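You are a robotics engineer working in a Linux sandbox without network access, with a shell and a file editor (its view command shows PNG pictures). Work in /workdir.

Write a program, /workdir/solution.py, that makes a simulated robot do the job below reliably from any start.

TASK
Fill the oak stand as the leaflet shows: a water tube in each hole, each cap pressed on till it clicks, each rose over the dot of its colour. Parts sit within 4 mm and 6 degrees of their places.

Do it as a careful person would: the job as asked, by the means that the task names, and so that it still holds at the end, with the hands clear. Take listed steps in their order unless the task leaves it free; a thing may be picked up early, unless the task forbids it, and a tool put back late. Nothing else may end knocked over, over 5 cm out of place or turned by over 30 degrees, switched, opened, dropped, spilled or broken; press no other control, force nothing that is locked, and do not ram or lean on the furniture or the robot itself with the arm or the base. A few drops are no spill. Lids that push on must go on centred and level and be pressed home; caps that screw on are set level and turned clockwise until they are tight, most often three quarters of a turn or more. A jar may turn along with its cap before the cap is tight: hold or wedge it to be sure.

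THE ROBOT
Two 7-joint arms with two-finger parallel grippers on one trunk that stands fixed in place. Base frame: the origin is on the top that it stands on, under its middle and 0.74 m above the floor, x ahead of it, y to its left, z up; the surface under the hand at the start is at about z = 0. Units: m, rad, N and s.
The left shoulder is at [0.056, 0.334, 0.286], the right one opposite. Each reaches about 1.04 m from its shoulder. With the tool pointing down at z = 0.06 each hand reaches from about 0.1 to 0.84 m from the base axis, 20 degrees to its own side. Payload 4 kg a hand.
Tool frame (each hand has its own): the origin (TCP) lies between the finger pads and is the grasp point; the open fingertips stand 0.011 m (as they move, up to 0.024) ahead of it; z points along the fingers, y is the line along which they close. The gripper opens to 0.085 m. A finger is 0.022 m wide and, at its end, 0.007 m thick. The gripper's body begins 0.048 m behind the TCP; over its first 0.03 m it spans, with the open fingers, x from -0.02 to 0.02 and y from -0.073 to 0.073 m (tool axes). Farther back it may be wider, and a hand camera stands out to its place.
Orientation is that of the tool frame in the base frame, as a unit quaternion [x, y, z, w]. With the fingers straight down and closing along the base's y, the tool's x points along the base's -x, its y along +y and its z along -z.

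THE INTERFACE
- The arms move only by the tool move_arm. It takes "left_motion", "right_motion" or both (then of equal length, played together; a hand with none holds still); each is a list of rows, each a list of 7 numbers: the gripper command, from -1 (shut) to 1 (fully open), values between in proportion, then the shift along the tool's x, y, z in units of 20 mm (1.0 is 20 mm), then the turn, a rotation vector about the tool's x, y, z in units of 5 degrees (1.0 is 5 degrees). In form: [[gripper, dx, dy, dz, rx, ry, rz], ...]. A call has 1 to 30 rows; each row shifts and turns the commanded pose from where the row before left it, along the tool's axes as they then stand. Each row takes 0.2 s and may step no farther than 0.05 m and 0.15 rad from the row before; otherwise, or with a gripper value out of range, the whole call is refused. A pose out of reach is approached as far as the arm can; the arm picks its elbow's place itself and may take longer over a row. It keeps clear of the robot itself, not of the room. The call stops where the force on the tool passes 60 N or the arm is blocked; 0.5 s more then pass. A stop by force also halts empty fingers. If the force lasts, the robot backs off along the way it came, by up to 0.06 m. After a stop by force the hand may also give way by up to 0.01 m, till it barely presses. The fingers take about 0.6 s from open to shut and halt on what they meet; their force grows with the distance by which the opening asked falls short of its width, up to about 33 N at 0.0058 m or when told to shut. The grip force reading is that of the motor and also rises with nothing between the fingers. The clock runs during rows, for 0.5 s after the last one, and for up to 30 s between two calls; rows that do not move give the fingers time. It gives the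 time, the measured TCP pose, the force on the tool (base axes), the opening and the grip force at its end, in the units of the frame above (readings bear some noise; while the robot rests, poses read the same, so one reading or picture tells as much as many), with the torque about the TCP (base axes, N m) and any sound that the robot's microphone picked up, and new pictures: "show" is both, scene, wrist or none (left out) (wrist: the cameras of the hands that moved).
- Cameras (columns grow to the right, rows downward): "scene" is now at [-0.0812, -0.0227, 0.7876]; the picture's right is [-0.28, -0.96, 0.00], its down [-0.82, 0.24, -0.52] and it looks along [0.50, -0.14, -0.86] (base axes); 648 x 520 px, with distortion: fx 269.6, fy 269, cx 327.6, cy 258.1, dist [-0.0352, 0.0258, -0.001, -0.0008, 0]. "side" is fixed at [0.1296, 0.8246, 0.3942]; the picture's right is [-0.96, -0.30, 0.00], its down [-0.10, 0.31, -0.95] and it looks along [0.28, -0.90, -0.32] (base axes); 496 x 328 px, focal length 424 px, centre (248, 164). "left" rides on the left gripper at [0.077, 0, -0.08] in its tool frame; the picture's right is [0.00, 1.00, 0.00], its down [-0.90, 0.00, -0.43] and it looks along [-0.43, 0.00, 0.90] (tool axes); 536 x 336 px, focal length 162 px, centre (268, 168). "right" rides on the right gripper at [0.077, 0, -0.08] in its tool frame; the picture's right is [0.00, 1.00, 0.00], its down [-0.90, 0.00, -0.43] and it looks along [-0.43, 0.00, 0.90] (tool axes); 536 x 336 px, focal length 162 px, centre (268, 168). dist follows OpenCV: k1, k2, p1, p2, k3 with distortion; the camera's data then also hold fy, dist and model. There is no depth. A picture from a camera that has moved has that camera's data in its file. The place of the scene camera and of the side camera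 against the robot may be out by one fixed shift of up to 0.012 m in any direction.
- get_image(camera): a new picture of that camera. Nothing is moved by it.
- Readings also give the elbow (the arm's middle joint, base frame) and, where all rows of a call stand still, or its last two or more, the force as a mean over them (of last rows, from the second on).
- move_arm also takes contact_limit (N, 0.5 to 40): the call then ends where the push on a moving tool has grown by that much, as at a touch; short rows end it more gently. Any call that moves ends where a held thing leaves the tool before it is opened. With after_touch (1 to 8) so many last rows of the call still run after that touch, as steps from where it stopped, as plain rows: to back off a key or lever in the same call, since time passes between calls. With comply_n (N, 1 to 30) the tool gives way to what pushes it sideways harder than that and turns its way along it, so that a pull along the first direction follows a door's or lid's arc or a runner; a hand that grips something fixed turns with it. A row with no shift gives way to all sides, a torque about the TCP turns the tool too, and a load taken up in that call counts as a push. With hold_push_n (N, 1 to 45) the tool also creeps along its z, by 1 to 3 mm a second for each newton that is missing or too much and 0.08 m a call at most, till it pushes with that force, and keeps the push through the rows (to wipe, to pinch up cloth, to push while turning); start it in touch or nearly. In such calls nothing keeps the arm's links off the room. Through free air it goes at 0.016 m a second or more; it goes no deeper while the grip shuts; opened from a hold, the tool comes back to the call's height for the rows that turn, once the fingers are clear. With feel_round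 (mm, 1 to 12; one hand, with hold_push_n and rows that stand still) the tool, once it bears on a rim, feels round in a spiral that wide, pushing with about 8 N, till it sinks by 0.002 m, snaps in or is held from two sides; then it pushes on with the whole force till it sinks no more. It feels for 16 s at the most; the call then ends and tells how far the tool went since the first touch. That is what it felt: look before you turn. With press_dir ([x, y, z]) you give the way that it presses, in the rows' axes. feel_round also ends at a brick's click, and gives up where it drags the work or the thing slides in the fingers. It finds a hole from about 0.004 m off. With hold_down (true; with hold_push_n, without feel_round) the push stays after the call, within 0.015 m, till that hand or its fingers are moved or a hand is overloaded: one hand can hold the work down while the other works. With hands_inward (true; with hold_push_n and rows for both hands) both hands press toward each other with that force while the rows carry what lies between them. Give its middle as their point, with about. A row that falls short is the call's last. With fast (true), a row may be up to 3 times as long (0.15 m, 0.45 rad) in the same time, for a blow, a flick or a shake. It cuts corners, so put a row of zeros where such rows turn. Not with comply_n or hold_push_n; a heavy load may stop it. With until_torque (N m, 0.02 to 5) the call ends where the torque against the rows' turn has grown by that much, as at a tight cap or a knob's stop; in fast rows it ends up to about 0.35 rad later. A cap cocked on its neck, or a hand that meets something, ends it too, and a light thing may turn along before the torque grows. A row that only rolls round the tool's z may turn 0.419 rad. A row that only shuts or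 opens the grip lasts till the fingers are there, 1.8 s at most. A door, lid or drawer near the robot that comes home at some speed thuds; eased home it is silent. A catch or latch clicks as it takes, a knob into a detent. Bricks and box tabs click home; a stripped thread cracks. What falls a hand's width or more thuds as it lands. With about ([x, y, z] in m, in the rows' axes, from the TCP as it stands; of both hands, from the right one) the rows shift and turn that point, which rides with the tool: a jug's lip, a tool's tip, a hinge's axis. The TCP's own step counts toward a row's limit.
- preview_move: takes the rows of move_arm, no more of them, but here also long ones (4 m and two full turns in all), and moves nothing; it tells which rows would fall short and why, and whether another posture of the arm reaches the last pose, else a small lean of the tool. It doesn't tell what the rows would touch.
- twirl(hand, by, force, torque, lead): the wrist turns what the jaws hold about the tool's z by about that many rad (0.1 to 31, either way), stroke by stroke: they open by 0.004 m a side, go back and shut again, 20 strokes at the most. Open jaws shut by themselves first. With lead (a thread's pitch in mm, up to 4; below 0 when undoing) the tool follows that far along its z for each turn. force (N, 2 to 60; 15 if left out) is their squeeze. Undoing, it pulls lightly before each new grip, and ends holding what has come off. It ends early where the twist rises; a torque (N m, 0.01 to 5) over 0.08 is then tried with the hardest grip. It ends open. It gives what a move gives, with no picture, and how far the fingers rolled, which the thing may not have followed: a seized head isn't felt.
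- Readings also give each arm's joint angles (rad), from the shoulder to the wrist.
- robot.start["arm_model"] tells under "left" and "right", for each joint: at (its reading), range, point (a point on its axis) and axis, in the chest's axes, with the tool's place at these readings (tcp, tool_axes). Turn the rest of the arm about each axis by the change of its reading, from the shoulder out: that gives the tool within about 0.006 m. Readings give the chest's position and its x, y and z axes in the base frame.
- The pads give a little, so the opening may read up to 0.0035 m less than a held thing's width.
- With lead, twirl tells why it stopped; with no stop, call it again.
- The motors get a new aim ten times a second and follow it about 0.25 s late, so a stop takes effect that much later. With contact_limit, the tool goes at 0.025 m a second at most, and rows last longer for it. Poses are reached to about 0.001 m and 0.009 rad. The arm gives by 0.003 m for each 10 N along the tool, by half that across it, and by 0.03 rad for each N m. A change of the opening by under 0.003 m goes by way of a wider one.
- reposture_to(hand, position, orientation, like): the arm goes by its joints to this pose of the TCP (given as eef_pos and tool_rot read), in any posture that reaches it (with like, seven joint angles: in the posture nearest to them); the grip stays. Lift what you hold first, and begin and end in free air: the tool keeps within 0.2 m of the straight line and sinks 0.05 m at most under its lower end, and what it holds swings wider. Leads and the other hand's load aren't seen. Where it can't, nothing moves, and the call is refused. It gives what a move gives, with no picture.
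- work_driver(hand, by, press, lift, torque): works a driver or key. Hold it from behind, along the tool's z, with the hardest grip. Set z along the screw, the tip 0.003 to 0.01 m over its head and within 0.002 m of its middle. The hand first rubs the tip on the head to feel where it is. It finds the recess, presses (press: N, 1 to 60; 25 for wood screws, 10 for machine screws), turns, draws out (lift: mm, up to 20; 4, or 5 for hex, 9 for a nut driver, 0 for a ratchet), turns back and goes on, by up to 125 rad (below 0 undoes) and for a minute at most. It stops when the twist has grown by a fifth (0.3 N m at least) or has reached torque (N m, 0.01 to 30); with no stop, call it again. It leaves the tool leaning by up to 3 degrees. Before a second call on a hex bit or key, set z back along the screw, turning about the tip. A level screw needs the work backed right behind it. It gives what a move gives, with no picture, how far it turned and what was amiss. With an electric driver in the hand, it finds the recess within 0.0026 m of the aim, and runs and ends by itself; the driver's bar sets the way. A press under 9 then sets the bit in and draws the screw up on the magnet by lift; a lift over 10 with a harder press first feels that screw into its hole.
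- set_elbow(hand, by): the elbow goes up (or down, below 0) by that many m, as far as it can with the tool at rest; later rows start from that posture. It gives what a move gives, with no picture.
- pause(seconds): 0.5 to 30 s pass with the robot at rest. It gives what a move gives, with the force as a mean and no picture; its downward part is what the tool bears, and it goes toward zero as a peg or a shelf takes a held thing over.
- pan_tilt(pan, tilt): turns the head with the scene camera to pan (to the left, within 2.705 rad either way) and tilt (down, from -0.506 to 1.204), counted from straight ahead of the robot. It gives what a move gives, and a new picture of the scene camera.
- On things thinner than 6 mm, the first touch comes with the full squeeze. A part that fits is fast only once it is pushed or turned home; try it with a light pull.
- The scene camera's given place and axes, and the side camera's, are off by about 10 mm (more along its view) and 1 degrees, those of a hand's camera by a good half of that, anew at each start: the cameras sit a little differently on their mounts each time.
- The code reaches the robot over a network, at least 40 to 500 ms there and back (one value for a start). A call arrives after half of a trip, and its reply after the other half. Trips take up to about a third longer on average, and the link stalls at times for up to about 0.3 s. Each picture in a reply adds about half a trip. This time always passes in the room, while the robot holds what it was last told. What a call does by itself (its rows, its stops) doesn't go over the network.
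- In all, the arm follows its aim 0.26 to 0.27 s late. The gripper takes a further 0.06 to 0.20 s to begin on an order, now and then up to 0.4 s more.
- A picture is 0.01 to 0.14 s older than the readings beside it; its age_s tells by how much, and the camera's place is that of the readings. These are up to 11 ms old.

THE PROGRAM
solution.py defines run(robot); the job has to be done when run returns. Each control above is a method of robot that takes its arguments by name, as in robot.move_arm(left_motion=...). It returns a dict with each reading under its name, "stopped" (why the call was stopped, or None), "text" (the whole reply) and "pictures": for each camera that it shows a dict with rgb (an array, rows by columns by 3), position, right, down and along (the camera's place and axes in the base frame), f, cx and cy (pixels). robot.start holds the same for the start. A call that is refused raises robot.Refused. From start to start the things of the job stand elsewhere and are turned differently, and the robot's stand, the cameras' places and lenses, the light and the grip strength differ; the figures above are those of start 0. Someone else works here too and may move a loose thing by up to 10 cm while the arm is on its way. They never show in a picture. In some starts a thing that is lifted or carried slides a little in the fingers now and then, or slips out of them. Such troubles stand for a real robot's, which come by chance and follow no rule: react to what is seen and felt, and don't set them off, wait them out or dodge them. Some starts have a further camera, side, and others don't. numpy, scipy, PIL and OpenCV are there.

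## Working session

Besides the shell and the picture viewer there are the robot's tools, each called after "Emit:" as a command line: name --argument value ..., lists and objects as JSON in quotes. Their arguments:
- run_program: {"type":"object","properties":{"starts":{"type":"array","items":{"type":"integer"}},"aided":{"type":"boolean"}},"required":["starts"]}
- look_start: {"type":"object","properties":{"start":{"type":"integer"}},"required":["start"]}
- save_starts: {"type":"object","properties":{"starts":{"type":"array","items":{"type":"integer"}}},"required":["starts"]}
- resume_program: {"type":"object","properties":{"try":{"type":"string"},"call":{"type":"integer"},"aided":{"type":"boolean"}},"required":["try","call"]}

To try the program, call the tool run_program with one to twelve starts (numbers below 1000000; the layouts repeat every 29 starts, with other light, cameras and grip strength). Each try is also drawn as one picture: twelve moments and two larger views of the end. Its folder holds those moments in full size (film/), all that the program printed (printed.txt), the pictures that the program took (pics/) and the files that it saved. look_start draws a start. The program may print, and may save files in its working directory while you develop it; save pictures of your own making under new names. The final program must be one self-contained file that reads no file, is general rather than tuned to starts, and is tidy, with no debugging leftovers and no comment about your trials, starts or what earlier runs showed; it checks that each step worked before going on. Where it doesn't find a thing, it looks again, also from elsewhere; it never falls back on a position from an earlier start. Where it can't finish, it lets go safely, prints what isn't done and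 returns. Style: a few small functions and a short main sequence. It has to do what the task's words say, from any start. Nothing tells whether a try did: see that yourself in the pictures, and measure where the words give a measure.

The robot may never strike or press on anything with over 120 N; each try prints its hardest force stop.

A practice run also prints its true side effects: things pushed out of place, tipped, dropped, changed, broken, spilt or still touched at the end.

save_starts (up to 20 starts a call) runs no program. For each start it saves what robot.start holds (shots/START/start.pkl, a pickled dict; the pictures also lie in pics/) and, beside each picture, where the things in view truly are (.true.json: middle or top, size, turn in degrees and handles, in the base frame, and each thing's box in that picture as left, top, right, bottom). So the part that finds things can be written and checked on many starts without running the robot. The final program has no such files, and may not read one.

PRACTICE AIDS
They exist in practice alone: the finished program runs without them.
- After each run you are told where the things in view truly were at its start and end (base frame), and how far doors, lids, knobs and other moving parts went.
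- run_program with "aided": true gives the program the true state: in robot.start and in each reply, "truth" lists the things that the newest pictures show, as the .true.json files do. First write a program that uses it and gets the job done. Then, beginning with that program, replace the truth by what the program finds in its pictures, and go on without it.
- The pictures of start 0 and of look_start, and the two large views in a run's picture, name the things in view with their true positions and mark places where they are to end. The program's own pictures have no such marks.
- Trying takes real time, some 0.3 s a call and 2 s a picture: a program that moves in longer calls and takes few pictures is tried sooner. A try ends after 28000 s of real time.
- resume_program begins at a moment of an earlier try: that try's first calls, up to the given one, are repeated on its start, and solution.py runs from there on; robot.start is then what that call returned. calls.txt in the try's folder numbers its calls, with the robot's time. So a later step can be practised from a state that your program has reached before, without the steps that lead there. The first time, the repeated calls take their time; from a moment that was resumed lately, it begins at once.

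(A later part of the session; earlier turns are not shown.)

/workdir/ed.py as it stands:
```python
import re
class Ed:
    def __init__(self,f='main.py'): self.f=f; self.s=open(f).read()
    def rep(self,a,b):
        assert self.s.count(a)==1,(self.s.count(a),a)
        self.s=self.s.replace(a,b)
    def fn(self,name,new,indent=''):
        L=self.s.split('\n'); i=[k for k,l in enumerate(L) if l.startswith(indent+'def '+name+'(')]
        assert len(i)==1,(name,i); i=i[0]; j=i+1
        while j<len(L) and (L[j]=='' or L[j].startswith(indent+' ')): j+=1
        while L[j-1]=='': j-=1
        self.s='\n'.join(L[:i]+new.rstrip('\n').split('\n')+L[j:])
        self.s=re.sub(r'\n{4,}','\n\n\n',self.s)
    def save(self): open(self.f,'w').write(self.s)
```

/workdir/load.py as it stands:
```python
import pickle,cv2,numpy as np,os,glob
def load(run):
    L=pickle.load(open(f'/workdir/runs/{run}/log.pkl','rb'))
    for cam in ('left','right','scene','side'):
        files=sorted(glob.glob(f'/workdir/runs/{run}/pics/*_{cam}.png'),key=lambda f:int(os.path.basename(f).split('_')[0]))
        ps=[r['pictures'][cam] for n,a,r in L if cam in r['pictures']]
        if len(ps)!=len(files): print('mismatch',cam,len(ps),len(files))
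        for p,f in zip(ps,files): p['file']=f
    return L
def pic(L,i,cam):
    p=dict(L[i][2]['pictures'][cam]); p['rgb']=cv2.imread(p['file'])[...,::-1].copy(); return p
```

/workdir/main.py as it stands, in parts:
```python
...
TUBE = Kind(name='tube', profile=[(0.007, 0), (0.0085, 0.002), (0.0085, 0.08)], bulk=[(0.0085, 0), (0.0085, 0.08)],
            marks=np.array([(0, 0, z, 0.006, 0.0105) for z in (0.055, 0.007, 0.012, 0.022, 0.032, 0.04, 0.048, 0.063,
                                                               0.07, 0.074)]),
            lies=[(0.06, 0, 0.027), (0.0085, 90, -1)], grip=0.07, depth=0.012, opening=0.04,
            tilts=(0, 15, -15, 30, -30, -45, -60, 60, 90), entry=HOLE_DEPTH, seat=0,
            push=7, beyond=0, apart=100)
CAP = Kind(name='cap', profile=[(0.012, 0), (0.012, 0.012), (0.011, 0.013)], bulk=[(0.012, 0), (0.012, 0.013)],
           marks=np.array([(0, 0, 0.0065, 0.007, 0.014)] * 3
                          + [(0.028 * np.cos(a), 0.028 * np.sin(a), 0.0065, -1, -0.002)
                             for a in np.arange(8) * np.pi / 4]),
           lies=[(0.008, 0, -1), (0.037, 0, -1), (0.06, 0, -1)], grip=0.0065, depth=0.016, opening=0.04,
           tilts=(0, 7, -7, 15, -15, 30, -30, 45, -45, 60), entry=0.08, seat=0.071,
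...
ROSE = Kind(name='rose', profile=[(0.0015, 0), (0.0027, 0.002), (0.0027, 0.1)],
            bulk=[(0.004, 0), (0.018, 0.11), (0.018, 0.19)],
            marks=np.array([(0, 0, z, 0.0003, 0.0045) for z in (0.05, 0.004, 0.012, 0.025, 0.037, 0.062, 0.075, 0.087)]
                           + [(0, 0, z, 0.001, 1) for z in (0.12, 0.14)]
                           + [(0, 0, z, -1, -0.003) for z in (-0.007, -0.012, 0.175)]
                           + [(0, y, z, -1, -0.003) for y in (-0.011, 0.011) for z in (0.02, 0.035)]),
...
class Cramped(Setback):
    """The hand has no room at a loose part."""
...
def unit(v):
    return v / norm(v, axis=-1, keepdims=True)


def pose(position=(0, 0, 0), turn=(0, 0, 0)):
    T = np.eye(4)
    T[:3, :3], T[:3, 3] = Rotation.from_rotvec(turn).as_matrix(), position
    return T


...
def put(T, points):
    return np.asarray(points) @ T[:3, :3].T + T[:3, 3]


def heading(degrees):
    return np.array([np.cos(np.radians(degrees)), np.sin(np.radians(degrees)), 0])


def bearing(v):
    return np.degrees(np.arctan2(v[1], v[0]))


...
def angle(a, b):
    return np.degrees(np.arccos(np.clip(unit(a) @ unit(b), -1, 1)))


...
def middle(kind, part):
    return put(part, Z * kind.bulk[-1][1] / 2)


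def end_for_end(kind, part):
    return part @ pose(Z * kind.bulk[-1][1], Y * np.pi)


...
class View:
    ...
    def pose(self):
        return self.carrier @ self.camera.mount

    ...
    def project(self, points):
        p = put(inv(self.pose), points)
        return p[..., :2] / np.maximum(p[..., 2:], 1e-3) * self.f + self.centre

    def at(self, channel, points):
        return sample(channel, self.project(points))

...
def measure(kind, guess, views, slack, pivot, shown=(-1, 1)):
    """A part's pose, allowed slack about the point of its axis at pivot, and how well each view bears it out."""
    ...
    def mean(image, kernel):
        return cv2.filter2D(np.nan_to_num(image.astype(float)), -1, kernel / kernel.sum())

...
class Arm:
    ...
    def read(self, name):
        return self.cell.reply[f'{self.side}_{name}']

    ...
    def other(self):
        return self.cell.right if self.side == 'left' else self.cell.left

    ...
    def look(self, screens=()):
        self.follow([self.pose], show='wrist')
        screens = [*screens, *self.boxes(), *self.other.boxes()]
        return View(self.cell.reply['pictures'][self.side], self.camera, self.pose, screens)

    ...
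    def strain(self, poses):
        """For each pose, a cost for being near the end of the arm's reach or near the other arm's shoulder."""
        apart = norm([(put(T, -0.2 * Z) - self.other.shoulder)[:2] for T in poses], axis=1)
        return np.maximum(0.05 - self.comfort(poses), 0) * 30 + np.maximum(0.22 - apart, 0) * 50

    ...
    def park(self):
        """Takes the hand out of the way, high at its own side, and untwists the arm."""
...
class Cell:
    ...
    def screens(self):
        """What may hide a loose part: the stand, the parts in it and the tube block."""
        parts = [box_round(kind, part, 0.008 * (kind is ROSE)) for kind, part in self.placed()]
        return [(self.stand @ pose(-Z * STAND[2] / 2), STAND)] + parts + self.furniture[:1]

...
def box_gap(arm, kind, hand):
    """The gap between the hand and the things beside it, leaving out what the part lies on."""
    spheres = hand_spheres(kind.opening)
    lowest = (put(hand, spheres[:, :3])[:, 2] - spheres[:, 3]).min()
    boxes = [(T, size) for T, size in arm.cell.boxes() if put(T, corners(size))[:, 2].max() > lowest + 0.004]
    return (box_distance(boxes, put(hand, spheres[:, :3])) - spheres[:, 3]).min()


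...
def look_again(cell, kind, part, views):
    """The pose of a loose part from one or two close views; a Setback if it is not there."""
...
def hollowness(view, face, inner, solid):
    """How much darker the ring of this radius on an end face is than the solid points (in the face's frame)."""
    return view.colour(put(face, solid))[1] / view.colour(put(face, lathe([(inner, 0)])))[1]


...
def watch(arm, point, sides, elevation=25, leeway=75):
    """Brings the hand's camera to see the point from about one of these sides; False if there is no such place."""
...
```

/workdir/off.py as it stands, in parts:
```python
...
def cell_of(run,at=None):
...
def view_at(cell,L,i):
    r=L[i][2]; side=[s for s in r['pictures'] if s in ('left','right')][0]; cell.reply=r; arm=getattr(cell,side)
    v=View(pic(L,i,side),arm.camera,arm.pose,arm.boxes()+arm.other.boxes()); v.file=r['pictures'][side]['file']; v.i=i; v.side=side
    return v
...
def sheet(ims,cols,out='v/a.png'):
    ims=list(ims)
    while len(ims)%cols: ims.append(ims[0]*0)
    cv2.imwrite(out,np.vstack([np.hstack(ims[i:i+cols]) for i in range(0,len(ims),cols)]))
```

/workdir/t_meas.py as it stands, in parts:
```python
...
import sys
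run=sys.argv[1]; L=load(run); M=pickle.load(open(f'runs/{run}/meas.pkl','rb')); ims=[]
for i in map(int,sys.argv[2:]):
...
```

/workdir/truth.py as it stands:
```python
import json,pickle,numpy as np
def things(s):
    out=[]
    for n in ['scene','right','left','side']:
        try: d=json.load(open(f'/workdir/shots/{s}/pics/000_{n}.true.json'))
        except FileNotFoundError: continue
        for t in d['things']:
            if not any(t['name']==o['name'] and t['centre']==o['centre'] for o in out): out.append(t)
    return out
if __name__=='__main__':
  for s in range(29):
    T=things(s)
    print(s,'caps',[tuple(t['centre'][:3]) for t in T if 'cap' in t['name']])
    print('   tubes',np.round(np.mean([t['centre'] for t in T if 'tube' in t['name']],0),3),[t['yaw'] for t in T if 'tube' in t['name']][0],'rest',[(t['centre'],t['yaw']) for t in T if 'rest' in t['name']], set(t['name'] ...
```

```bash
cd /workdir && python3 - <<'E'
from off import *
ims=[]
for run,calls in (('039_start4',(267,272,275)),('039_start8',(248,251,254,282,317,352,357,444,479))):
    L=load(run); M=pickle.load(open(f'runs/{run}/meas.pkl','rb'))
    for i in calls:
        cell=cell_of(run,i); v=view_at(cell,L,i)
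        T=[m for m in M if m[2][-1]==i][0][-1][0]
        im=cv2.imread(v.file); c=np.rint(v.project(middle(TUBE,T))).astype(int); im=cv2.copyMakeBorder(im,50,50,50,50,0)[c[1]:c[1]+100,c[0]:c[0]+100]
        im=cv2.resize(im,None,fx=3.5,fy=3.5,interpolation=cv2.INTER_CUBIC); cv2.putText(im,f'{run[-1]}:{i}',(3,14),0,0.5,(0,0,255),1); ims.append(im)
sheet(ims,4)
E
```

```text
(no output)
```

View /workdir/v/a.png

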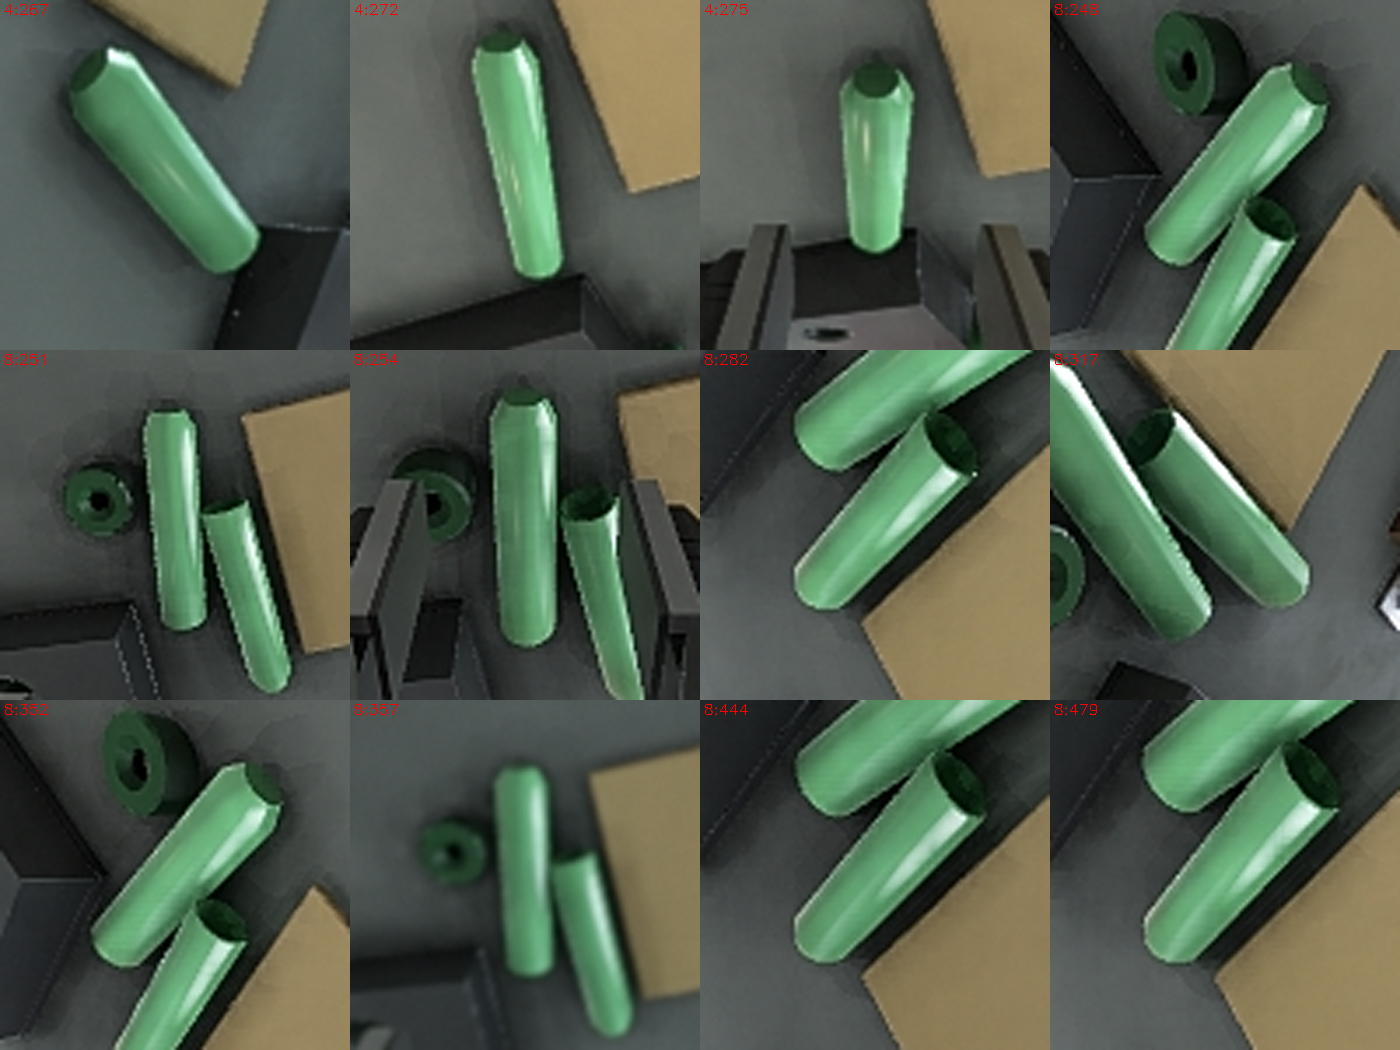

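```bash
cd /workdir && cat > t_end.py <<'E'
from off import *
import sys
items=[]
for run in ('039_start4','039_start8'):
    L=load(run); M=pickle.load(open(f'runs/{run}/meas.pkl','rb'))
    for m in M:
        if m[0]=='tube' and m[1][2,2]<0.5 and len(m[2])==1 and m[2][0]<720:
            i=m[2][0]; cell=cell_of(run,i); v=view_at(cell,L,i); T=m[-1][0]
            c=middle(TUBE,T); openx=-1 if (run[-1]=='4' or c[0]>0.25) else 1
            if np.sign(T[0,2])!=openx: T=end_for_end(TUBE,T)
            items.append((run,i,v,T))
for r0,h in ((0.007,0.002),(0.0055,0.007),(0.006,0.006),(0.005,0.006),(0.0055,0.005),(0.0055,0.009)):
    K=TUBE._replace(profile=[(r0,0),(0.0085,h),(0.0085,0.08)]); out=[]
    for run,i,v,T in items:
        s=[measure(K,P,[v],(0,0.005,0.008,0.06,0,0),0.055,(-1,0.095))[1][0] for P in (T,end_for_end(TUBE,T))]
        out.append(s)
    out=np.array(out); print(r0,h,out.mean(0).round(3),np.rint((out[:,0]-out[:,1])*100).astype(int))
print([round(angle(v.pose[:3,3]-middle(TUBE,T),Z)) for _,_,v,T in items])
E
python3 t_end.py
```

```text
0.007 0.002 [0.85 0.85] [ 3 -2 -2 -5  5  5 -9  5 -3 -5  4  6  2 -1  1  2  4  1  5  2]
0.0055 0.007 [0.93 0.87] [  3   8  12  -4  11  -9   9   2  11   1  12  12  14  -5  10   4  14  10  11 -11]
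0.006 0.006 [0.93 0.87] [ -1   7  11   1  12  -8  11   1   8   1  12  10  12 -11  10   4  15  12  13 -10]
0.005 0.006 [0.93 0.87] [ 5  9  9 -3  9 -8  9  2 11  2  9  9 10 -1 12  3  5 11  9 -5]
0.0055 0.005 [0.93 0.88] [  0   8  10   1   8 -10  10   3  13   1   9  10  10  -3  11   4  10  11  10 -11]
0.0055 0.009 [0.91 0.85] [  5   6   9  -3  12 -10   7  -3   9  -2  14  13  12  -4   9   5  14  15  11 -12]
[50, 39, 50, 24, 51, 50, 49, 24, 49, 24, 50, 50, 51, 24, 50, 23, 51, 50, 50, 24]
```

```bash
cd /workdir && cat > t_end2.py <<'E'
exec(open('t_end.py').read().split('for r0,h')[0])
K=TUBE._replace(profile=[(0.0055,0),(0.0085,0.007),(0.0085,0.08)])
def fullness(tube,v,r,zs):
    side=unit(np.cross(tube[:3,2],v.pose[:3,3]-put(tube,Z*0.08)))
    return min(np.mean(v.at(v.green,put(tube,np.outer(zs,Z))+s*r*side)) for s in (-1,1))/np.mean(v.at(v.green,put(tube,np.outer([0.03,0.04,0.05],Z))))
P=[]
for run,i,v,T in items:
    P.append([measure(K,Q,[v],(0,0.005,0.008,0.06,0,0),0.055,(-1,0.095))[0] for Q in (T,end_for_end(TUBE,T))])
for r,zs in ((0.0075,(0.076,0.077,0.078)),(0.0072,(0.077,0.078,0.079)),(0.007,(0.078,0.079)),(0.0078,(0.075,0.076,0.077))):
    for k in (0,1):
        d=[(1,-1)[k]*(fullness(p[k],it[2],r,zs)-fullness(end_for_end(TUBE,p[k]),it[2],r,zs)) for p,it in zip(P,items)]
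        print(r,zs,k,np.rint(np.array(d)*100).astype(int))
    d=[fullness(p[0],it[2],r,zs)-fullness(p[1],it[2],r,zs) for p,it in zip(P,items)]
    print('   own',np.rint(np.array(d)*100).astype(int))
print([it[1] for it in items])
E
python3 t_end2.py
```

```text
0.0075 (0.076, 0.077, 0.078) 0 [ 44  32  14   2  18 -46  10  16  13  12  23  26   8  11  17   4  27  36  15   6]
0.0075 (0.076, 0.077, 0.078) 1 [ 26   9 -25 -21 -11 -11 -33  -4 -21 -12   0   7 -32  -7 -31 -14   6  -8 -18 -11]
   own [ 28   9 -22 -17  14 -58 -31   1 -22  -8  19  23 -31  -4 -27 -12  24  29 -17  -8]
0.0072 (0.077, 0.078, 0.079) 0 [ 52  41  22   7  11 -48  17  20  21  17  16  15  15  16  24  13  16  26  24  10]
0.0072 (0.077, 0.078, 0.079) 1 [ 39  13 -25 -19 -22 -16 -30  -3 -15  -9 -11  -6 -30  -7 -30  -8  -6 -19 -15  -9]
   own [ 41  16 -20 -13   6 -61 -26   3 -15  -4   9  10 -29  -2 -24  -5  11  17 -14  -5]
0.007 (0.078, 0.079) 0 [ 56  46  27  11   7 -48  22  22  25  20   9   8  19  18  27  18   8  18  28  13]
0.007 (0.078, 0.079) 1 [ 51  14 -24 -18 -29 -19 -29  -2 -13  -8 -16 -14 -30  -7 -29  -6 -12 -25 -14  -8]
   own [ 54  20 -19 -11   0 -61 -24   4 -12  -2   1   1 -29  -1 -23  -1   2   7 -11  -3]
0.0078 (0.075, 0.076, 0.077) 0 [ 34  24   6  -3  22 -52   1  12   5   6  29  34  -1   7   7  -3  32  36   7   2]
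0.0078 (0.075, 0.076, 0.077) 1 [ 16   5 -25 -23  -1  -6 -33  -4 -23 -16  11  18 -29  -8 -30 -18  16   4 -19 -11]
   own [ 18   4 -24 -19  19 -62 -32   0 -25 -12  26  32 -30  -6 -29 -16  32  31 -19  -9]
[267, 272, 248, 251, 282, 317, 352, 357, 400, 403, 444, 479, 514, 519, 562, 565, 606, 641, 677, 682]
```

```bash
cd /workdir && cat > e9.py <<'E'
from ed import Ed
e=Ed()
e.rep("profile=[(0.007, 0), (0.0085, 0.002), (0.0085, 0.08)]","profile=[(0.0055, 0), (0.0085, 0.007), (0.0085, 0.08)]")
e.fn('open_end_up','''def end_hollowness(cell, tube):
    """Looks into the upper end of a lying tube; a middling value if no hand can."""
    for arm in sorted(cell.arms, key=lambda arm: -arm.sign * tube[1, 3]):
        arm.other.park()
        if watch(arm, put(tube, Z * TUBE.grip), [bearing(tube[:3, 2])], 40, 35):
            view = arm.look(cell.screens())
            end = look_again(cell, TUBE, tube, [view]) @ pose(Z * 0.08)
            return hollowness(view, end, 0.004, np.outer(np.arange(-0.06, -0.02, 0.005), Z))
    return 3.5


def open_end_up(cell, tube):
    """The pose of a lying tube with z towards its open end, which is the darker one."""
    ways = tube, end_for_end(TUBE, tube)
    hollows = [end_hollowness(cell, way) for way in ways]
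    if max(hollows) < 1.2 * min(hollows):
        raise Cramped(TUBE, tube)
    return ways[np.argmax(hollows)]
''')
e.rep("point + 0.02 * unit(eye - point)","point + 0.04 * unit(eye - point)")
e.rep("ASKEW_CAP = CAP._replace(tilts=(-30, -45, 45, 60, -60))","ASKEW_CAP = CAP._replace(tilts=(-30, -45, 45, 60))")
e.rep("+ max(0.015 - box_gap(arm, kind, hand), 0) * 200 + strain[k])","+ abs(hand[2, 1]) * 3 + max(0.015 - box_gap(arm, kind, hand), 0) * 200 + strain[k])")
e.rep('''    """Draws a cap or a lying tube into the open under the tips of the shut fingers."""
    centre, ways = middle(kind, part), np.array([heading(a) for a in range(0, 360, 15)])
''','''    """Draws a lying part into the open under the tips of the shut fingers, a rose by its head."""
    centre = put(part, Z * kind.grip) if kind is ROSE else middle(kind, part)
    ways = np.array([heading(a) for a in range(0, 360, 15)])
''')
e.rep('''        if isinstance(setback, Cramped) and (kind is CAP or kind is TUBE and setback.part[2, 2] < 0.7):
''','''        if isinstance(setback, Cramped) and (kind is CAP or setback.part[2, 2] < 0.7 and cell.attempt):
''')
e.save()
E
python3 e9.py; grep -n "def rake" -A22 main.py; grep -n "def fill" -A28 main.py
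```

```text
939:def rake(cell, kind, part):
940-    """Draws a lying part into the open under the tips of the shut fingers, a rose by its head."""
941-    centre = put(part, Z * kind.grip) if kind is ROSE else middle(kind, part)
942-    ways = np.array([heading(a) for a in range(0, 360, 15)])
943-    way = ways[sum(box_distance(cell.boxes()[1:], centre + far * ways) for far in (0.015, 0.03, 0.05)).argmax()]
944-    top = centre * [1, 1, 0] + Z * (put(part, lathe(kind.bulk))[:, 2].max() + fingertip(0))
945-    hands = np.array([hand_pose(top + way * off, bearing(way) + turn, tilt) for off in (0, 0.006, 0.012)
946-                      for tilt in (0, -20, 20) for turn in (0, 180, 90, -90)])
947-    for arm in sorted(cell.arms, key=lambda arm: -arm.sign * centre[1]):
948-        arm.other.park()
949-        arm.opening = 0.
950-        if arm.visit(pose(Z * 0.03) @ hands[arm.clearance(hands) > -0.002], -0.002):
951-            if not arm.shift(-Z * 0.038, 0.004, contact_limit=3):
952-                arm.shift(way * 0.05, 0.005, hold_push_n=4)
953-            arm.shift(Z * 0.05)
954-            break
955-
956-
957-def lay_aside(arm, tip=0.):
958-    """Sets the load down on a free spot, tipped by so much from how it was taken; gives its pose there."""
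959-    (kind, hold), lows = arm.load[0], []
960-    arm.other.park()
961-    spots = ground(0, 0.03).reshape(-1, 3)
1177:def fill(cell, kind, hole):
1178-    """Tries one step at one hole; after a setback it looks anew at the hole and at the table."""
1179-    before, doubtful = cell.filled[hole], cell.attempt > 1
1180-    try:
1181-        arm, hold = pick(cell, kind, next_part(cell, kind, hole), hole)
1182-        doubtful = True
1183-        carry(arm, kind, hole, hold)
1184-        set_in(arm, kind, hole, hold)
1185-        cell.filled[hole], doubtful = before + 1, False
1186-    except Setback as setback:
1187-        print(f'hole {hole + 1}: {setback}')
1188-        if isinstance(setback, Cramped) and (kind is CAP or setback.part[2, 2] < 0.7 and cell.attempt):
1189-            rake(cell, kind, setback.part)
1190-    for arm in cell.arms:
1191-        let_go(arm)
1192-    if doubtful:
1193-        recount(cell, hole)
1194-    cell.attempt += 1
1195-    if cell.filled[hole] > before:
1196-        cell.attempt, cell.tried, cell.vain = 0, [], []
1197-    if cell.attempt or cell.filled == [1] * 5:
1198-        take_stock(cell, overviews(cell))
1199-
1200-
1201-def work(cell):
1202-    """Does each step at all holes before the next one; a hole that keeps failing is left as it is."""
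1203-    holes, tries = list(range(5)), [0] * 5
1204-    while holes:
1205-        hole = min(holes, key=lambda hole: cell.filled[hole])
```

```bash
cd /workdir && for f in runs/*/out.txt; do if grep -aq "left the tool\|thud" $f && ! grep -aq DROPPED $f; then echo $f; grep -a -B6 -A3 "left the tool\|thud" $f | cut -c1-170 | head -24; fi; done; echo; grep -a "measure" runs/0[23]*/out.txt | grep -av "lean 9\|lean 8" | awk '{for(i=1;i<=NF;i++) if($i=="turned" && $(i+1)>7) print}' | cut -c1-190
```

```text
runs/020_start0/out.txt
    cap [162.5  77.5   1.5] lean 0.0@0  
    cap [265.  -52.5   1.5] lean 0.0@0 
287 PICK cap 0 right (0, 0) [412.5 162.5   1.5] lean 0.0@0 t=491
288   measure cap [416.7 165.    1.5] lean 0.0@0 moved [ 4.2  2.5 -0. ] turned 0.0 [1.] err [0.7 0.  1. ] true tilt 0
290   measure cap [417.7 165.1  -2.1] lean 0.0@0 moved [ 1.1  0.  -3.6] turned 0.0 [0.95 1.  ] err [ 1.7  0.1 -2.6] true tilt 0
294   picked 23.1 32.7
296     . move_arm ['heard: thud', 'stopped in row 9 (right hand): the held thing left the tool; the commanded pose is now the measured one']
296 SETBACK the cap did not get to the stand
320 STOCK 6 [(array([262., 252.]), 5), (array([ 410., -328.]), 21), (array([572.8, 180. ]), 0)] 
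    rose [ 295.6 -294.6   32.1] lean 93.5@20 [0.98 0.99 0.57 0.   1.37] 
runs/021_start3/out.txt
454   seated cap [-0.8 -0.9  0.6] [1.] err [-0.9 -0.8  0.1] true tilt 0
454   is_seated True err [-0.1  0.2 -0.5] true tilt 0
454 STATE [2, 2, 2, 2, 2] t=720 cpu 45
458 PICK rose 0 right (0, -90) [ 272.  -391.2   32.1] lean 93.5@-16 t=727
459   measure rose [ 266.8 -390.    21.6] lean 81.3@-15 moved [ 0.2  0.7 -5.9] turned 12.3 [1.] err [-1.5  1.9  9. ] true tilt 93
461   measure rose [ 268.7 -387.8   33.2] lean 92.7@-17 moved [-1.4  0.3  2. ] turned 11.7 [0.99 1.  ] err [ 0.2 -0.3  1.8] true tilt 93
471     . move_arm ['stopped in row 2 (right hand): the held thing left the tool; the commanded pose is now the measured one']
474   picked 41.6 3.7
477   carried [272.6 106.  309.3] cam 79 41.6 3.3 [ 0.2  0.9 -0.5  1.7 -1.1  1.4 -0.7]
479   watch True left 46 wanted [-138.   42.] dist 149.3 tilt 30 [-0.4  0.5 -0.5  2.2 -0.2  0.9  0.9]
runs/022_start14/out.txt
342   seated cap [-1.9  0.1  0.5] [0.94] err [-1.9 -0.6 -0. ] true tilt 0
342   is_seated True err [-0.  -0.6 -0.5] true tilt 0
342 STATE [2, 2, 2, 2, 2] t=572 cpu 36
346 PICK rose 0 right (0, -90) [ 266.2 -467.1   32.1] lean 93.5@-12 t=579
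347   measure rose [ 265.8 -469.9   32. ] lean 93.5@-10 moved [-0.  -1.4  0.2] turned 1.5 [0.93] err [-0.9 -0.1 -0.8] true tilt 93
349   measure rose [ 266.6 -469.5   35. ] lean 94.8@-11 moved [-1.9  0.4  0.5] turned 1.3 [0.88 0.98] err [-0.3 -0.1  0. ] true tilt 93
357     . move_arm ['stopped in row 2 (right hand): the held thing left the tool; the commanded pose is now the measured one']
359     . move_arm ['stopped in row 2 (right hand): the held thing left the tool; the commanded pose is now the measured one']
362   picked 40.9 6.0
365   carried [275.2   5.9 308.4] cam -166 40.9 6.1 [-0.1  0.9 -0.6  1.8 -0.9  1.5 -0.7]
367   watch True left 45 wanted [-137.   43.] dist 158.7 tilt 30 [-0.2  0.5 -0.6  2.1 -0.3  0.8  0.6]
369   measure rose [265.4  16.4 141.4] lean 4.8@139 moved [15.6  0.4  0.6] turned 4.8 [0.97 0.31] err [-7.6  6.6  1. ] true tilt 2
369   seated cap [-0.8 -1.5  0.7] [0. 1.] err [-0.7 -0.1  0.2] true tilt 0
371     . move_arm ["stopped in row 18 (right hand): the force on the tool changed by as much as was asked; the commanded pose now lies on the row's line, as far along as
372     . move_arm ['stopped in row 2 (right hand): the held thing left the tool; the commanded pose is now the measured one']
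372   push True foot [ -0.6   3.9 -79.9] F [-0.3, 0.0, 0.4]
377   is_seated True err [ 0.1  2.4 -2. ] true tilt 2
377 STATE [3, 2, 2, 2, 2] t=626 cpu 37
runs/022_start8/out.txt
286     . move_arm ["stopped in row 3 (right hand): the force on the tool changed by as much as was asked; the commanded pose now lies on the row's line, as far along as 
286   push False foot [  0.2   1.  -18.9] F [-0.6, 0.4, 1.0]
289   measure tube [111.9  64.9  80.6] lean 2.8@-0 moved [  0.8   1.  -16.8] turned 2.6 [0.7  0.21] err [-1.2  1.9 68.6] true tilt 0
292   measure tube [114.1  62.6  93.6] lean 1.5@96 moved [-0.4  0.1 -3.6] turned 1.3 [0.98 0.09] err [-16.    4.6 -70.4] true tilt 39
297     . move_arm ["stopped in row 10 (right hand): the force on the tool changed by as much as was asked; the commanded pose now lies on the row's line, as far along as
297   push True foot [ -1.4  -0.7 -37.7] F [0.7, 0.0, 0.0]
302     . move_arm ['heard: thud']
304   measure tube [113.1  64.   11.1] lean 2.8@60 moved [-1.5  0.4 -0.9] turned 2.8 [0.97] err [-2.   1.7 -0.9] true tilt 0
304   seated tube [-0.1  2.9 -1. ] [0.97] err [-2.   1.7 -0.9] true tilt 0
304   is_seated True err [-0.9  0.4  0. ] true tilt 0
runs/023_start14/out.txt
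4 PICK rose 0 right (0, -90) [ 266.2 -467.1   32.1] lean 93.5@-12 t=579
5   measure rose [ 266.  -469.9   32. ] lean 93.5@-11 moved [-0.  -1.5  0.4] turned 1.4 [0.92] err [-0.7 -0.3 -0.8] true tilt 93
7   measure rose [ 266.3 -470.    32. ] lean 93.5@-11 moved [-0.  -0.   0.3] turned 0.0 [0.91 1.  ] err [-0.5 -0.3 -0.8] true tilt 93
17     . move_arm ['stopped in row 2 (right hand): the held thing left the tool; the commanded pose is now the measured one']
20   picked 41.4 4.3
23   carried [272.3   8.6 306.1] cam 131 41.4 4.8 [-0.1  0.9 -0.6  1.8 -0.9  1.4 -0.7]
25   watch True left 45 wanted [-137.   43.] dist 158.5 tilt 30 [-0.2  0.4 -0.6  2.1 -0.3  0.9  0.6]
--
35 TRUTH err [-0.9  0.4 -2. ] true tilt 1
38 TRUTH err [-0.9  0.4 -2. ] true tilt 1
42 PICK rose 1 right (0, -90) [ 310.2 -256.5   32.1] lean 93.5@-4 t=638
43   measure rose [ 305.9 -252.6   32.3] lean 93.5@-6 moved [ 0.   1.5 -4.6] turned 2.4 [1.] err [-0.8  0.9  0.5] true tilt 94
45   measure rose [ 306.3 -252.5   32.3] lean 93.5@-6 moved [-0.   0.4  0.3] turned 0.2 [0.96 1.  ] err [-0.5  1.4  0.5] true tilt 94
47     . move_arm ["stopped in row 6 (right hand): the force on the tool changed by as much as was asked; the commanded pose now lies on the row's line, as far along as t
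56     . move_arm ['stopped in row 2 (right hand): the held thing left the tool; the commanded pose is now the measured one']
61   picked 38.9 5.5
63   carried [275.9 -68.7 309.7] cam 112 38.9 5.5 [-0.   0.8 -0.2  1.9 -0.9  1.8 -0.4]
65   watch True left 45 wanted [-137.   43.] dist 189.6 tilt 30 [-0.1  0.5 -0.6  2.  -0.3  1.   0.5]
--
152   is_seated True err [ 0.   1.4 -1. ] true tilt 2
152 STATE [3, 3, 3, 3, 2] t=805 cpu 4
156 PICK rose 4 right (0, -90) [ 280.6 -398.1   32.1] lean 93.5@-8 t=816
157   measure rose [ 279.4 -398.    32.1] lean 93.5@-8 moved [ 0.  -0.3 -1.2] turned 0.2 [0.92] err [ 0.2  2.5 -2.7] true tilt 93
159   measure rose [ 279.5 -397.8   32.1] lean 93.5@-8 moved [0.  0.4 0.1] turned 0.3 [0.87 0.99] err [ 0.4  3.1 -2.7] true tilt 93
runs/025_start1/out.txt
722     . move_arm ["stopped in row 6 (right hand): the force on the tool changed by as much as was asked; the commanded pose now lies on the row's line, as far along as 
740 SETBACK the rose did not come up
763 STOCK 6 r[442, -225, 26]4/0.07
765 PICK rose 4 right (0, -90) [ 353.1 -257.1   32.1] lean 93.5@20 t=1257
766   measure rose [ 348.5 -257.5   32.3] lean 93.5@18 moved [ 0.  -0.2 -4.5] turned 1.6 [0.98] err [-0.5  3.4  1.5] true tilt 94
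768   measure rose [ 348.6 -257.5   32.3] lean 93.5@19 moved [0.  0.1 0.1] turned 0.1 [1. 1.] err [-0.5  3.7  1.5] true tilt 94
778     . move_arm ['stopped in row 2 (right hand): the held thing left the tool; the commanded pose is now the measured one']
782     . move_arm ['stopped in row 2 (right hand): the held thing left the tool; the commanded pose is now the measured one']
787   picked 37.6 9.2
790   carried [ 225.1 -134.6  310.6] cam 121 37.6 8.4 [-0.   0.7  0.1  2.1 -0.8  1.9 -0.2]
792   watch True left 45 wanted [-136.   44.] dist 188.1 tilt 30 [ 0.6  0.6 -0.2  1.5 -0.5  1.1 -2.8]
runs/025_start15/out.txt
371   is_seated True err [-1.1  0.1 -0.5] true tilt 0
371 STATE [2, 2, 2, 2, 2] t=657 cpu 54
376 PICK rose 0 right (0, -90) [ 375.6 -270.6   32.1] lean 93.5@-8 t=672
377   measure rose [ 376.1 -268.7   32. ] lean 93.5@-10 moved [0.  0.4 0.2] turned 1.8 [0.99] err [-0.4 -0.8 -0.8] true tilt 93
379   measure rose [ 376.6 -268.4   32. ] lean 93.5@-10 moved [-0.   0.4  0.4] turned 0.1 [0.91 1.  ] err [ 0.  -0.4 -0.8] true tilt 93
381     . move_arm ["stopped in row 6 (right hand): the force on the tool changed by as much as was asked; the commanded pose now lies on the row's line, as far along as 
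390     . move_arm ['stopped in row 2 (right hand): the held thing left the tool; the commanded pose is now the measured one']
394     . move_arm ['stopped in row 2 (right hand): the held thing left the tool; the commanded pose is now the measured one']
399   picked 39.1 8.3
402   carried [275.  157.5 307.9] cam 23 38.8 6.6 [ 0.2  1.  -0.6  1.6 -1.1  1.3 -0.8]
404   watch True left 45 wanted [-133.   47.] dist 157.8 tilt 30 [-0.5  0.4 -0.4  2.1 -0.2  1.1  1. ]
--
456   is_seated True err [-2.  -2.9 -1. ] true tilt 2
456 STATE [3, 3, 2, 2, 2] t=791 cpu 55
460 PICK rose 2 right (0, -90) [ 360.6 -340.6   32.1] lean 93.5@-8 t=800
461   measure rose [ 363.5 -341.5   31.9] lean 93.5@-9 moved [ 0.  -1.5  3. ] turned 1.1 [0.95] err [ 0.1  0.5 -0.9] true tilt 94
463   measure rose [ 364.  -341.5   31.8] lean 93.5@-9 moved [0.  0.5 0.5] turned 0.4 [0.86 1.  ] err [ 0.8  1.2 -1. ] true tilt 94
465     . move_arm ["stopped in row 7 (right hand): the force on the tool changed by as much as was asked; the commanded pose now lies on the row's line, as far along as 
476     . move_arm ['stopped in row 2 (right hand): the held thing left the tool; the commanded pose is now the measured one']
479   picked 38.9 7.6
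481   carried [276.8   7.9 307.7] cam 67 38.9 7.3 [ 0.   0.8 -0.3  1.8 -1.   1.6 -0.6]
483   watch True left 45 wanted [-133.   47.] dist 190.8 tilt 30 [ 0.2  0.6 -0.1  1.6 -0.4  1.2 -2.5]
--
490   push True foot [ -0.9  -1.3 -78.4] F [-0.3, 0.3, -0.9]
runs/028_start14/out.txt
8     . move_arm ['stopped in row 2 (right hand): the held thing left the tool; the commanded pose is now the measured one']
12     . move_arm ['stopped in row 2 (right hand): the held thing left the tool; the commanded pose is now the measured one']
36 0 z 32.5 45.9>46.0/0.1 42.9>43.7/1.2! 42.2>42.6/1.0 42.2>42.6/0.7! 42.2>43.0/0.9 42.2>42.8/0.5 42.2>43.1/0.2 42.2>42.1/0.4 42.2>42.5/1.6 42.2>42.7/0.8 42.2>42.7/0.9 42
71 1 z 32.4 49.0>49.8/0.4 45.9>45.9/2.1 44.4>44.9/0.7 44.4>45.3/0.2 44.4>43.8/0.4 44.4>44.1/0.1 44.4>44.3/0.2 44.4>44.4/0.5 44.4>44.2/0.1 44.4>44.4/0.0 44.4>44.3/0.1 44.4
76     . move_arm ["stopped in row 2 (right hand): the force on the tool changed by as much as was asked; the commanded pose now lies on the row's line, as far along as t
109 2 z 37.3 42.9>43.0/0.0 39.8>40.0/12.0 38.5>38.8/1.6 38.5>39.1/0.6 38.5>39.1/0.6 38.5>38.8/1.7 38.5>39.6/1.0 38.5>39.3/0.5 38.5>39.3/0.1 38.5>38.8/1.6 38.5>39.0/1.5 38
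114     . move_arm ["stopped in row 2 (right hand): the force on the tool changed by as much as was asked; the commanded pose now lies on the row's line, as far along as 
147 3 z 37.4 42.9>43.3/0.1 39.8>40.5/4.4 39.0>40.3/4.2 39.0>40.7/4.0 39.0>40.7/4.8 39.0>40.8/4.2 39.0>40.9/3.5 39.0>40.7/3.8 39.0>40.8/3.9 39.0>40.7/4.3 39.0>40.7/4.1 39.
152     . move_arm ["stopped in row 2 (right hand): the force on the tool changed by as much as was asked; the commanded pose now lies on the row's line, as far along as 
159     . move_arm ['stopped in row 2 (right hand): the held thing left the tool; the commanded pose is now the measured one']
161     . move_arm ['stopped in row 2 (right hand): the held thing left the tool; the commanded pose is now the measured one']
163     . move_arm ['stopped in row 2 (right hand): the held thing left the tool; the commanded pose is now the measured one']
165     . move_arm ['stopped in row 2 (right hand): the held thing left the tool; the commanded pose is now the measured one']
187 4 z 37.1 36.8>36.9/0.8 33.7>34.4/2.0! 32.9>34.0/3.1! 32.9>33.6/1.6! 32.9>33.5/1.1! 32.9>33.6/0.3 32.9>33.5/1.0 32.9>33.2/1.5 32.9>33.6/0.9 32.9>33.7/0.6 32.9>33.2/1.8
runs/028_start15/out.txt
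26     . move_arm ['stopped in row 2 (right hand): the held thing left the tool; the commanded pose is now the measured one']
28     . move_arm ['stopped in row 2 (right hand): the held thing left the tool; the commanded pose is now the measured one']
36 0 z 33.9 45.9>45.9/0.0 42.9>44.6/4.9 43.1>44.4/2.5 43.1>44.6/2.4 43.1>44.0/5.0 43.1>44.1/4.7 43.1>43.7/4.9 43.1>44.9/3.8 43.1>44.0/2.6 43.1>44.0/4.3 43.1>45.1/0.0! 43.
70 1 z 34.2 49.0>49.1/1.0 47.6>47.5/0.9 47.6>47.7/0.7 47.6>47.7/0.1 47.6>47.8/0.1 47.6>48.2/0.3 47.6>48.1/0.8 47.6>47.9/0.2 47.6>47.7/0.2 47.6>48.0/0.3 47.6>47.9/0.1 47.6
75     . move_arm ["stopped in row 3 (right hand): the force on the tool changed by as much as was asked; the commanded pose now lies on the row's line, as far along as t
108 2 z 36.9 42.9>43.3/0.2 39.8>38.4/30.3 36.9>38.6/8.9 36.9>39.3/8.2 36.9>38.9/7.7 36.9>38.7/8.2 36.9>38.9/7.8 36.9>38.9/8.9 36.9>38.8/8.9 36.9>39.0/8.2 36.9>38.6/8.0 36
142 3 z 34.7 49.0>49.6/1.2 48.1>48.3/0.2 48.1>48.3/0.0 48.1>48.8/0.0 48.1>48.9/0.0 48.1>48.7/0.1 48.1>48.9/0.3 48.1>48.5/0.0 48.1>48.2/0.0 48.1>48.7/0.0 48.1>48.5/0.0 48.
147     . move_arm ["stopped in row 3 (right hand): the force on the tool changed by as much as was asked; the commanded pose now lies on the row's line, as far along as 
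159     . move_arm ['stopped in row 2 (right hand): the held thing left the tool; the commanded pose is now the measured one']
181 4 z 36.3 39.8>39.7/0.1 36.8>37.4/2.2 35.9>36.8/2.6 35.9>36.7/2.5 35.9>35.9/0.3! 35.9>36.4/0.4 35.9>36.4/0.5 35.9>36.2/0.5 35.9>36.1/0.1 35.9>36.3/0.1 35.9>36.0/0.1 35

runs/020_start0/out.txt:372   measure cap [221.7  -7.4 131. ] lean 7.7@177 moved [ 5.5  0.1 -6.4] turned 7.7 [0.81 0.14] err [ 6.8  0.7 -7.5] true tilt 179
runs/020_start0/out.txt:501   measure cap [219.9 -79.1 130.3] lean 30.1@-179 moved [ 0.5 -0.  -6.2] turned 30.3 [0.63 0.53] err [ 0.6 -0.2 -5.1] true tilt 176
runs/020_start0/out.txt:596   measure cap [218.3 -79.8 132.1] lean 23.6@176 moved [ 1.3  0.1 -4.3] turned 23.6 [0.67 0.66] err [ 0.7 -0.6 -3. ] true tilt 179
runs/020_start0/out.txt:761   measure cap [ 207.6 -150.7  128.6] lean 10.9@175 moved [-9.   0.3 -7.9] turned 10.9 [0.25 0.15] err [-8.7  0.4 -7. ] true tilt 174
runs/020_start0/out.txt:878   measure cap [ 220.7 -151.   131.1] lean 29.7@174 moved [ 1.8  0.2 -4.8] turned 29.7 [0.59 0.58] err [ 1.5  0.3 -4.2] true tilt 179
runs/020_start0/out.txt:922   measure cap [ 207.8 -150.9  126.4] lean 49.4@0 moved [ -0.    0.2 -11.4] turned 49.4 [0.55 0.25] err [  0.7   0.1 -11.4] true tilt 180
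runs/020_start0/out.txt:1041   measure cap [ 212.6 -223.3  137.3] lean 14.3@0 moved [-0.3 -0.1  0.9] turned 14.5 [0.83 0.48] err [ 0.2 -0.3  0.6] true tilt 0
runs/020_start0/out.txt:1044   measure cap [ 216.7 -225.7  136. ] lean 10.4@179 moved [-0.2 -0.2 -0.3] turned 10.5 [0.79 0.5 ] err [ 0.5 -0.7  0.4] true tilt 14
runs/020_start0/out.txt:1070   measure rose [ 385.4 -418.8   29.7] lean 100.1@22 moved [ 3.9  0.  24.5] turned 7.6 [0.81 0.84] err [ 37.4  14.7 -14. ] true tilt 93
runs/020_start0/out.txt:1101   measure rose [ 383.9 -419.5   33.9] lean 101.7@22 moved [ 2.5 -0.1 25.7] turned 9.1 [0.84 0.79] err [ 35.3  13.9 -12.4] true tilt 93
runs/020_start0/out.txt:1130   measure rose [ 365.  -426.5   38.8] lean 103.5@22 moved [ 0.9  0.8 16.5] turned 10.1 [0.89] err [ 15.9   6.5 -10.4] true tilt 93
runs/020_start0/out.txt:1164   measure rose [ 389.6 -416.8   37.5] lean 105.3@22 moved [ 1.2  0.2 26.7] turned 12.7 [0.86 0.82] err [ 39.7  16.2 -14.6] true tilt 93
runs/020_start0/out.txt:1193   measure rose [ 367.  -425.7   37.9] lean 104.2@22 moved [ 2.4  0.6 16.4] turned 11.0 [0.85] err [ 17.7   7.2 -12.5] true tilt 93
runs/020_start0/out.txt:1224   measure rose [ 482.3 -380.2   17. ] lean 78.2@-159 moved [1.4 0.3 6.6] turned 15.6 [0.85] err [-39.5 -14.8   9.5] true tilt 93
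runs/020_start0/out.txt:1352   measure rose [ 286.3 -218.1   39.2] lean 105.4@26 moved [ 1.9  0.  19. ] turned 12.0 [0.82] err [ 16.9   9.5 -11.9] true tilt 94
runs/020_start0/out.txt:1418   measure rose [ 308.4 -207.4   44.5] lean 100.8@26 moved [-11.3   0.5  22.7] turned 7.4 [0.8  0.52] err [40.5 21.1  0.7] true tilt 94
runs/020_start0/out.txt:1480   measure rose [ 308.3 -207.8   45.9] lean 106.5@26 moved [-7.1 -0.2 24.1] turned 13.4 [0.82 0.49] err [38.4 19.7 -7.2] true tilt 94
runs/020_start0/out.txt:1574   measure rose [ 306.5 -208.7   40.3] lean 103.0@26 moved [-3.9 -0.1 25.1] turned 10.4 [0.83 0.54] err [37.9 19.4 -7.2] true tilt 94
runs/022_start14/out.txt:191   measure tube [ 265.8 -279.2   11.8] lean 16.6@108 moved [-0.9 -0.1 -1. ] turned 16.6 [0.91] err [-3.7  5.7 -1.9] true tilt 0
runs/022_start8/out.txt:152   measure tube [105.1  63.2  91.9] lean 10.1@-20 moved [ 2.8 -1.  -6.2] turned 10.2 [0.64 0.03] err [ -7.3   0.9 -43.7] true tilt 6
runs/022_start8/out.txt:155   measure tube [106.1  64.8  93.2] lean 11.1@-9 moved [ 3.8 -1.4 -4.7] turned 11.1 [0.53 0.08] err [ -2.2  -1.4 -48.5] true tilt 5
runs/022_start8/out.txt:158   measure tube [140.8  59.1 116.8] lean 23.2@170 moved [-0.2 -0.6 14.4] turned 23.0 [0.81 0.  ] err [ 19.3  -6.2 -30.5] true tilt 15
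runs/022_start8/out.txt:161   measure tube [104.6  64.3  92.6] lean 17.1@1 moved [10.   0.  -7.6] turned 17.0 [0.88 0.03] err [  6.4  -3.6 -42.1] true tilt 8
runs/022_start8/out.txt:217   measure tube [145.2  71.7  98.9] lean 22.0@-176 moved [ 3.7  4.5 -3.9] turned 21.7 [0.67 0.03] err [ 14.3   0.7 -45.1] true tilt 16
runs/022_start8/out.txt:220   measure tube [127.5  74.1  99.7] lean 11.3@-141 moved [1.5 1.4 2. ] turned 11.4 [0.76 0.12] err [  2.5   4.2 -45.1] true tilt 9
runs/022_start8/out.txt:273   measure tube [150.1  55.1 103.6] lean 32.6@165 moved [-0.2 -0.3 -3.9] turned 32.6 [0.64 0.  ] err [ 12.3  -3.4 -44.7] true tilt 2
runs/025_start1/out.txt:214   measure tube [218.   22.1  12.5] lean 10.6@-152 moved [-0.2  0.1  0.2] turned 10.6 [0.92] err [-3.5 -2.3 -0.2] true tilt 0
runs/025_start1/out.txt:331   measure cap [213.4  93.3 139.1] lean 15.6@1 moved [-0.5 -0.1  2.1] turned 15.9 [0.57 0.57] err [0.1 0.3 1.3] true tilt 16
runs/025_start1/out.txt:413   measure cap [214.3 -53.1 150.6] lean 7.8@180 moved [-3.8 -1.  12.4] turned 8.0 [0.42 0.63] err [ 0.4 -1.1  0.1] true tilt 3
runs/025_start1/out.txt:419   measure cap [215.1 -51.4 137.7] lean 7.3@3 moved [-0.   0.1  1.2] turned 7.4 [0.44 0.51] err [ 0.9 -0.4  1.2] true tilt 8
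runs/025_start8/out.txt:281   measure cap [113.7  -7.7 134.8] lean 7.4@-149 moved [-1.3 -0.1 -1.5] turned 7.3 [0.86 0.77] err [-0.1 -0.1  0.3] true tilt 0
runs/025_start9/out.txt:114   measure tube [166.9 -55.6  11.1] lean 7.1@-123 moved [ 0.4 -0.3 -1. ] turned 7.1 [1.] err [-0.9 -2.8 -1.2] true tilt 0
runs/031_start22/out.txt:103   measure tube [272.9 -33.6  13.5] lean 21.9@-150 moved [ 0.1 -1.7  0. ] turned 21.9 [0.92] err [-6.  -5.1 -1.4] true tilt 0
runs/031_start22/out.txt:146   measure tube [ 272.5 -105.6   13.5] lean 22.2@-150 moved [ 0.1 -1.8 -0. ] turned 22.2 [0.63] err [-6.5 -5.3 -1.5] true tilt 0
runs/031_start9/out.txt:290   measure cap [166.3 -60.2 136.7] lean 12.5@-164 moved [ 0.6 -0.6  0.4] turned 13.0 [0.63 0.76] err [-0.  -0.5  0.1] true tilt 12
runs/031_start9/out.txt:293   measure tube [160.8 -57.9  12.5] lean 13.0@-0 moved [ 0.1 -0.2  0. ] turned 13.0 [0.26 0.02] err [  3.8 -71.9  -0.5] true tilt 0
runs/031_start9/out.txt:322   measure tube [164.1 -55.5  20. ] lean 7.7@-62 moved [ 0.1 -0.2  7.8] turned 7.7 [0.26 0.06] err [ 1.6 69.8  7.6] true tilt 0
runs/036_start8/out.txt:485   measure rose [  94.3 -136.9  141.4] lean 7.6@-35 moved [ 1.7  1.  -0.3] turned 7.7 [0.72 1.  ] err [-1.4 -0.2 -0.4] true tilt 8
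runs/037_start2/out.txt:753   measure cap [ 264.1 -169.3  137.8] lean 24.5@-73 moved [-0.3  1.   0.4] turned 24.6 [0.61 0.67] err [ 1.8  1.2 -0.2] true tilt 90
runs/037_start2/out.txt:756   measure cap [ 268.9 -170.6  137.7] lean 30.0@-97 moved [ 2.6 -0.4  0.3] turned 30.5 [0.67 0.4 ] err [ 4.5  0.2 -0.6] true tilt 89
runs/037_start2/out.txt:761   measure cap [ 269.5 -173.7  136.4] lean 12.2@175 moved [ 2.2 -0.2 -0.2] turned 12.7 [0.52 0.42] err [ 4.1  0.4 -1.2] true tilt 89
runs/037_start2/out.txt:776   measure cap [ 262.4 -176.6  135.8] lean 28.7@35 moved [-2.3 -0.5  3.9] turned 27.9 [0.48 0.81] err [-0.  -1.8  2.5] true tilt 71
runs/037_start2/out.txt:779   measure cap [ 267.2 -174.9  137.8] lean 18.2@49 moved [ 2.8 -0.   0.4] turned 17.7 [0.6  0.43] err [ 1.5 -2.4  2. ] true tilt 98
runs/037_start9/out.txt:1029   measure cap [ 164.5 -201.8  130.7] lean 20.7@45 moved [-2.6 -0.3 -4.8] turned 21.3 [0.44 0.58] err [-4.9 -2.2 -3.2] true tilt 39
runs/037_start9/out.txt:1032   measure cap [ 171.3 -199.2  137.2] lean 17.7@-175 moved [ 4.3  2.2 -1.2] turned 18.2 [0.51 0.53] err [ 0.4  1.6 -5.6] true tilt 56
runs/037_start9/out.txt:1038   measure cap [ 161.8 -203.5  135.6] lean 7.9@61 moved [-2.5 -0.7 -1.5] turned 8.2 [0.48 0.57] err [-2.8 -0.8 -1. ] true tilt 39
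runs/038_start26/out.txt:373   measure cap [ 165.4 -323.2  134.2] lean 10.1@6 moved [ 0.7  0.4 -4. ] turned 10.1 [0.75 0.63] err [ 0.6 -0.1  1.6] true tilt 2
runs/038_start9/out.txt:591   measure rose [ 138.5 -173.9  144. ] lean 12.4@-46 moved [2.7 0.5 0.3] turned 12.2 [0.81 0.97] err [-0.3  0.4  0.7] true tilt 12
runs/039_start4/out.txt:471   measure cap [214.5  62.7 141.1] lean 15.7@166 moved [-1.7 -0.4  2.9] turned 15.8 [0.98 0.85] err [-0.2  0.1  0.4] true tilt 17
```

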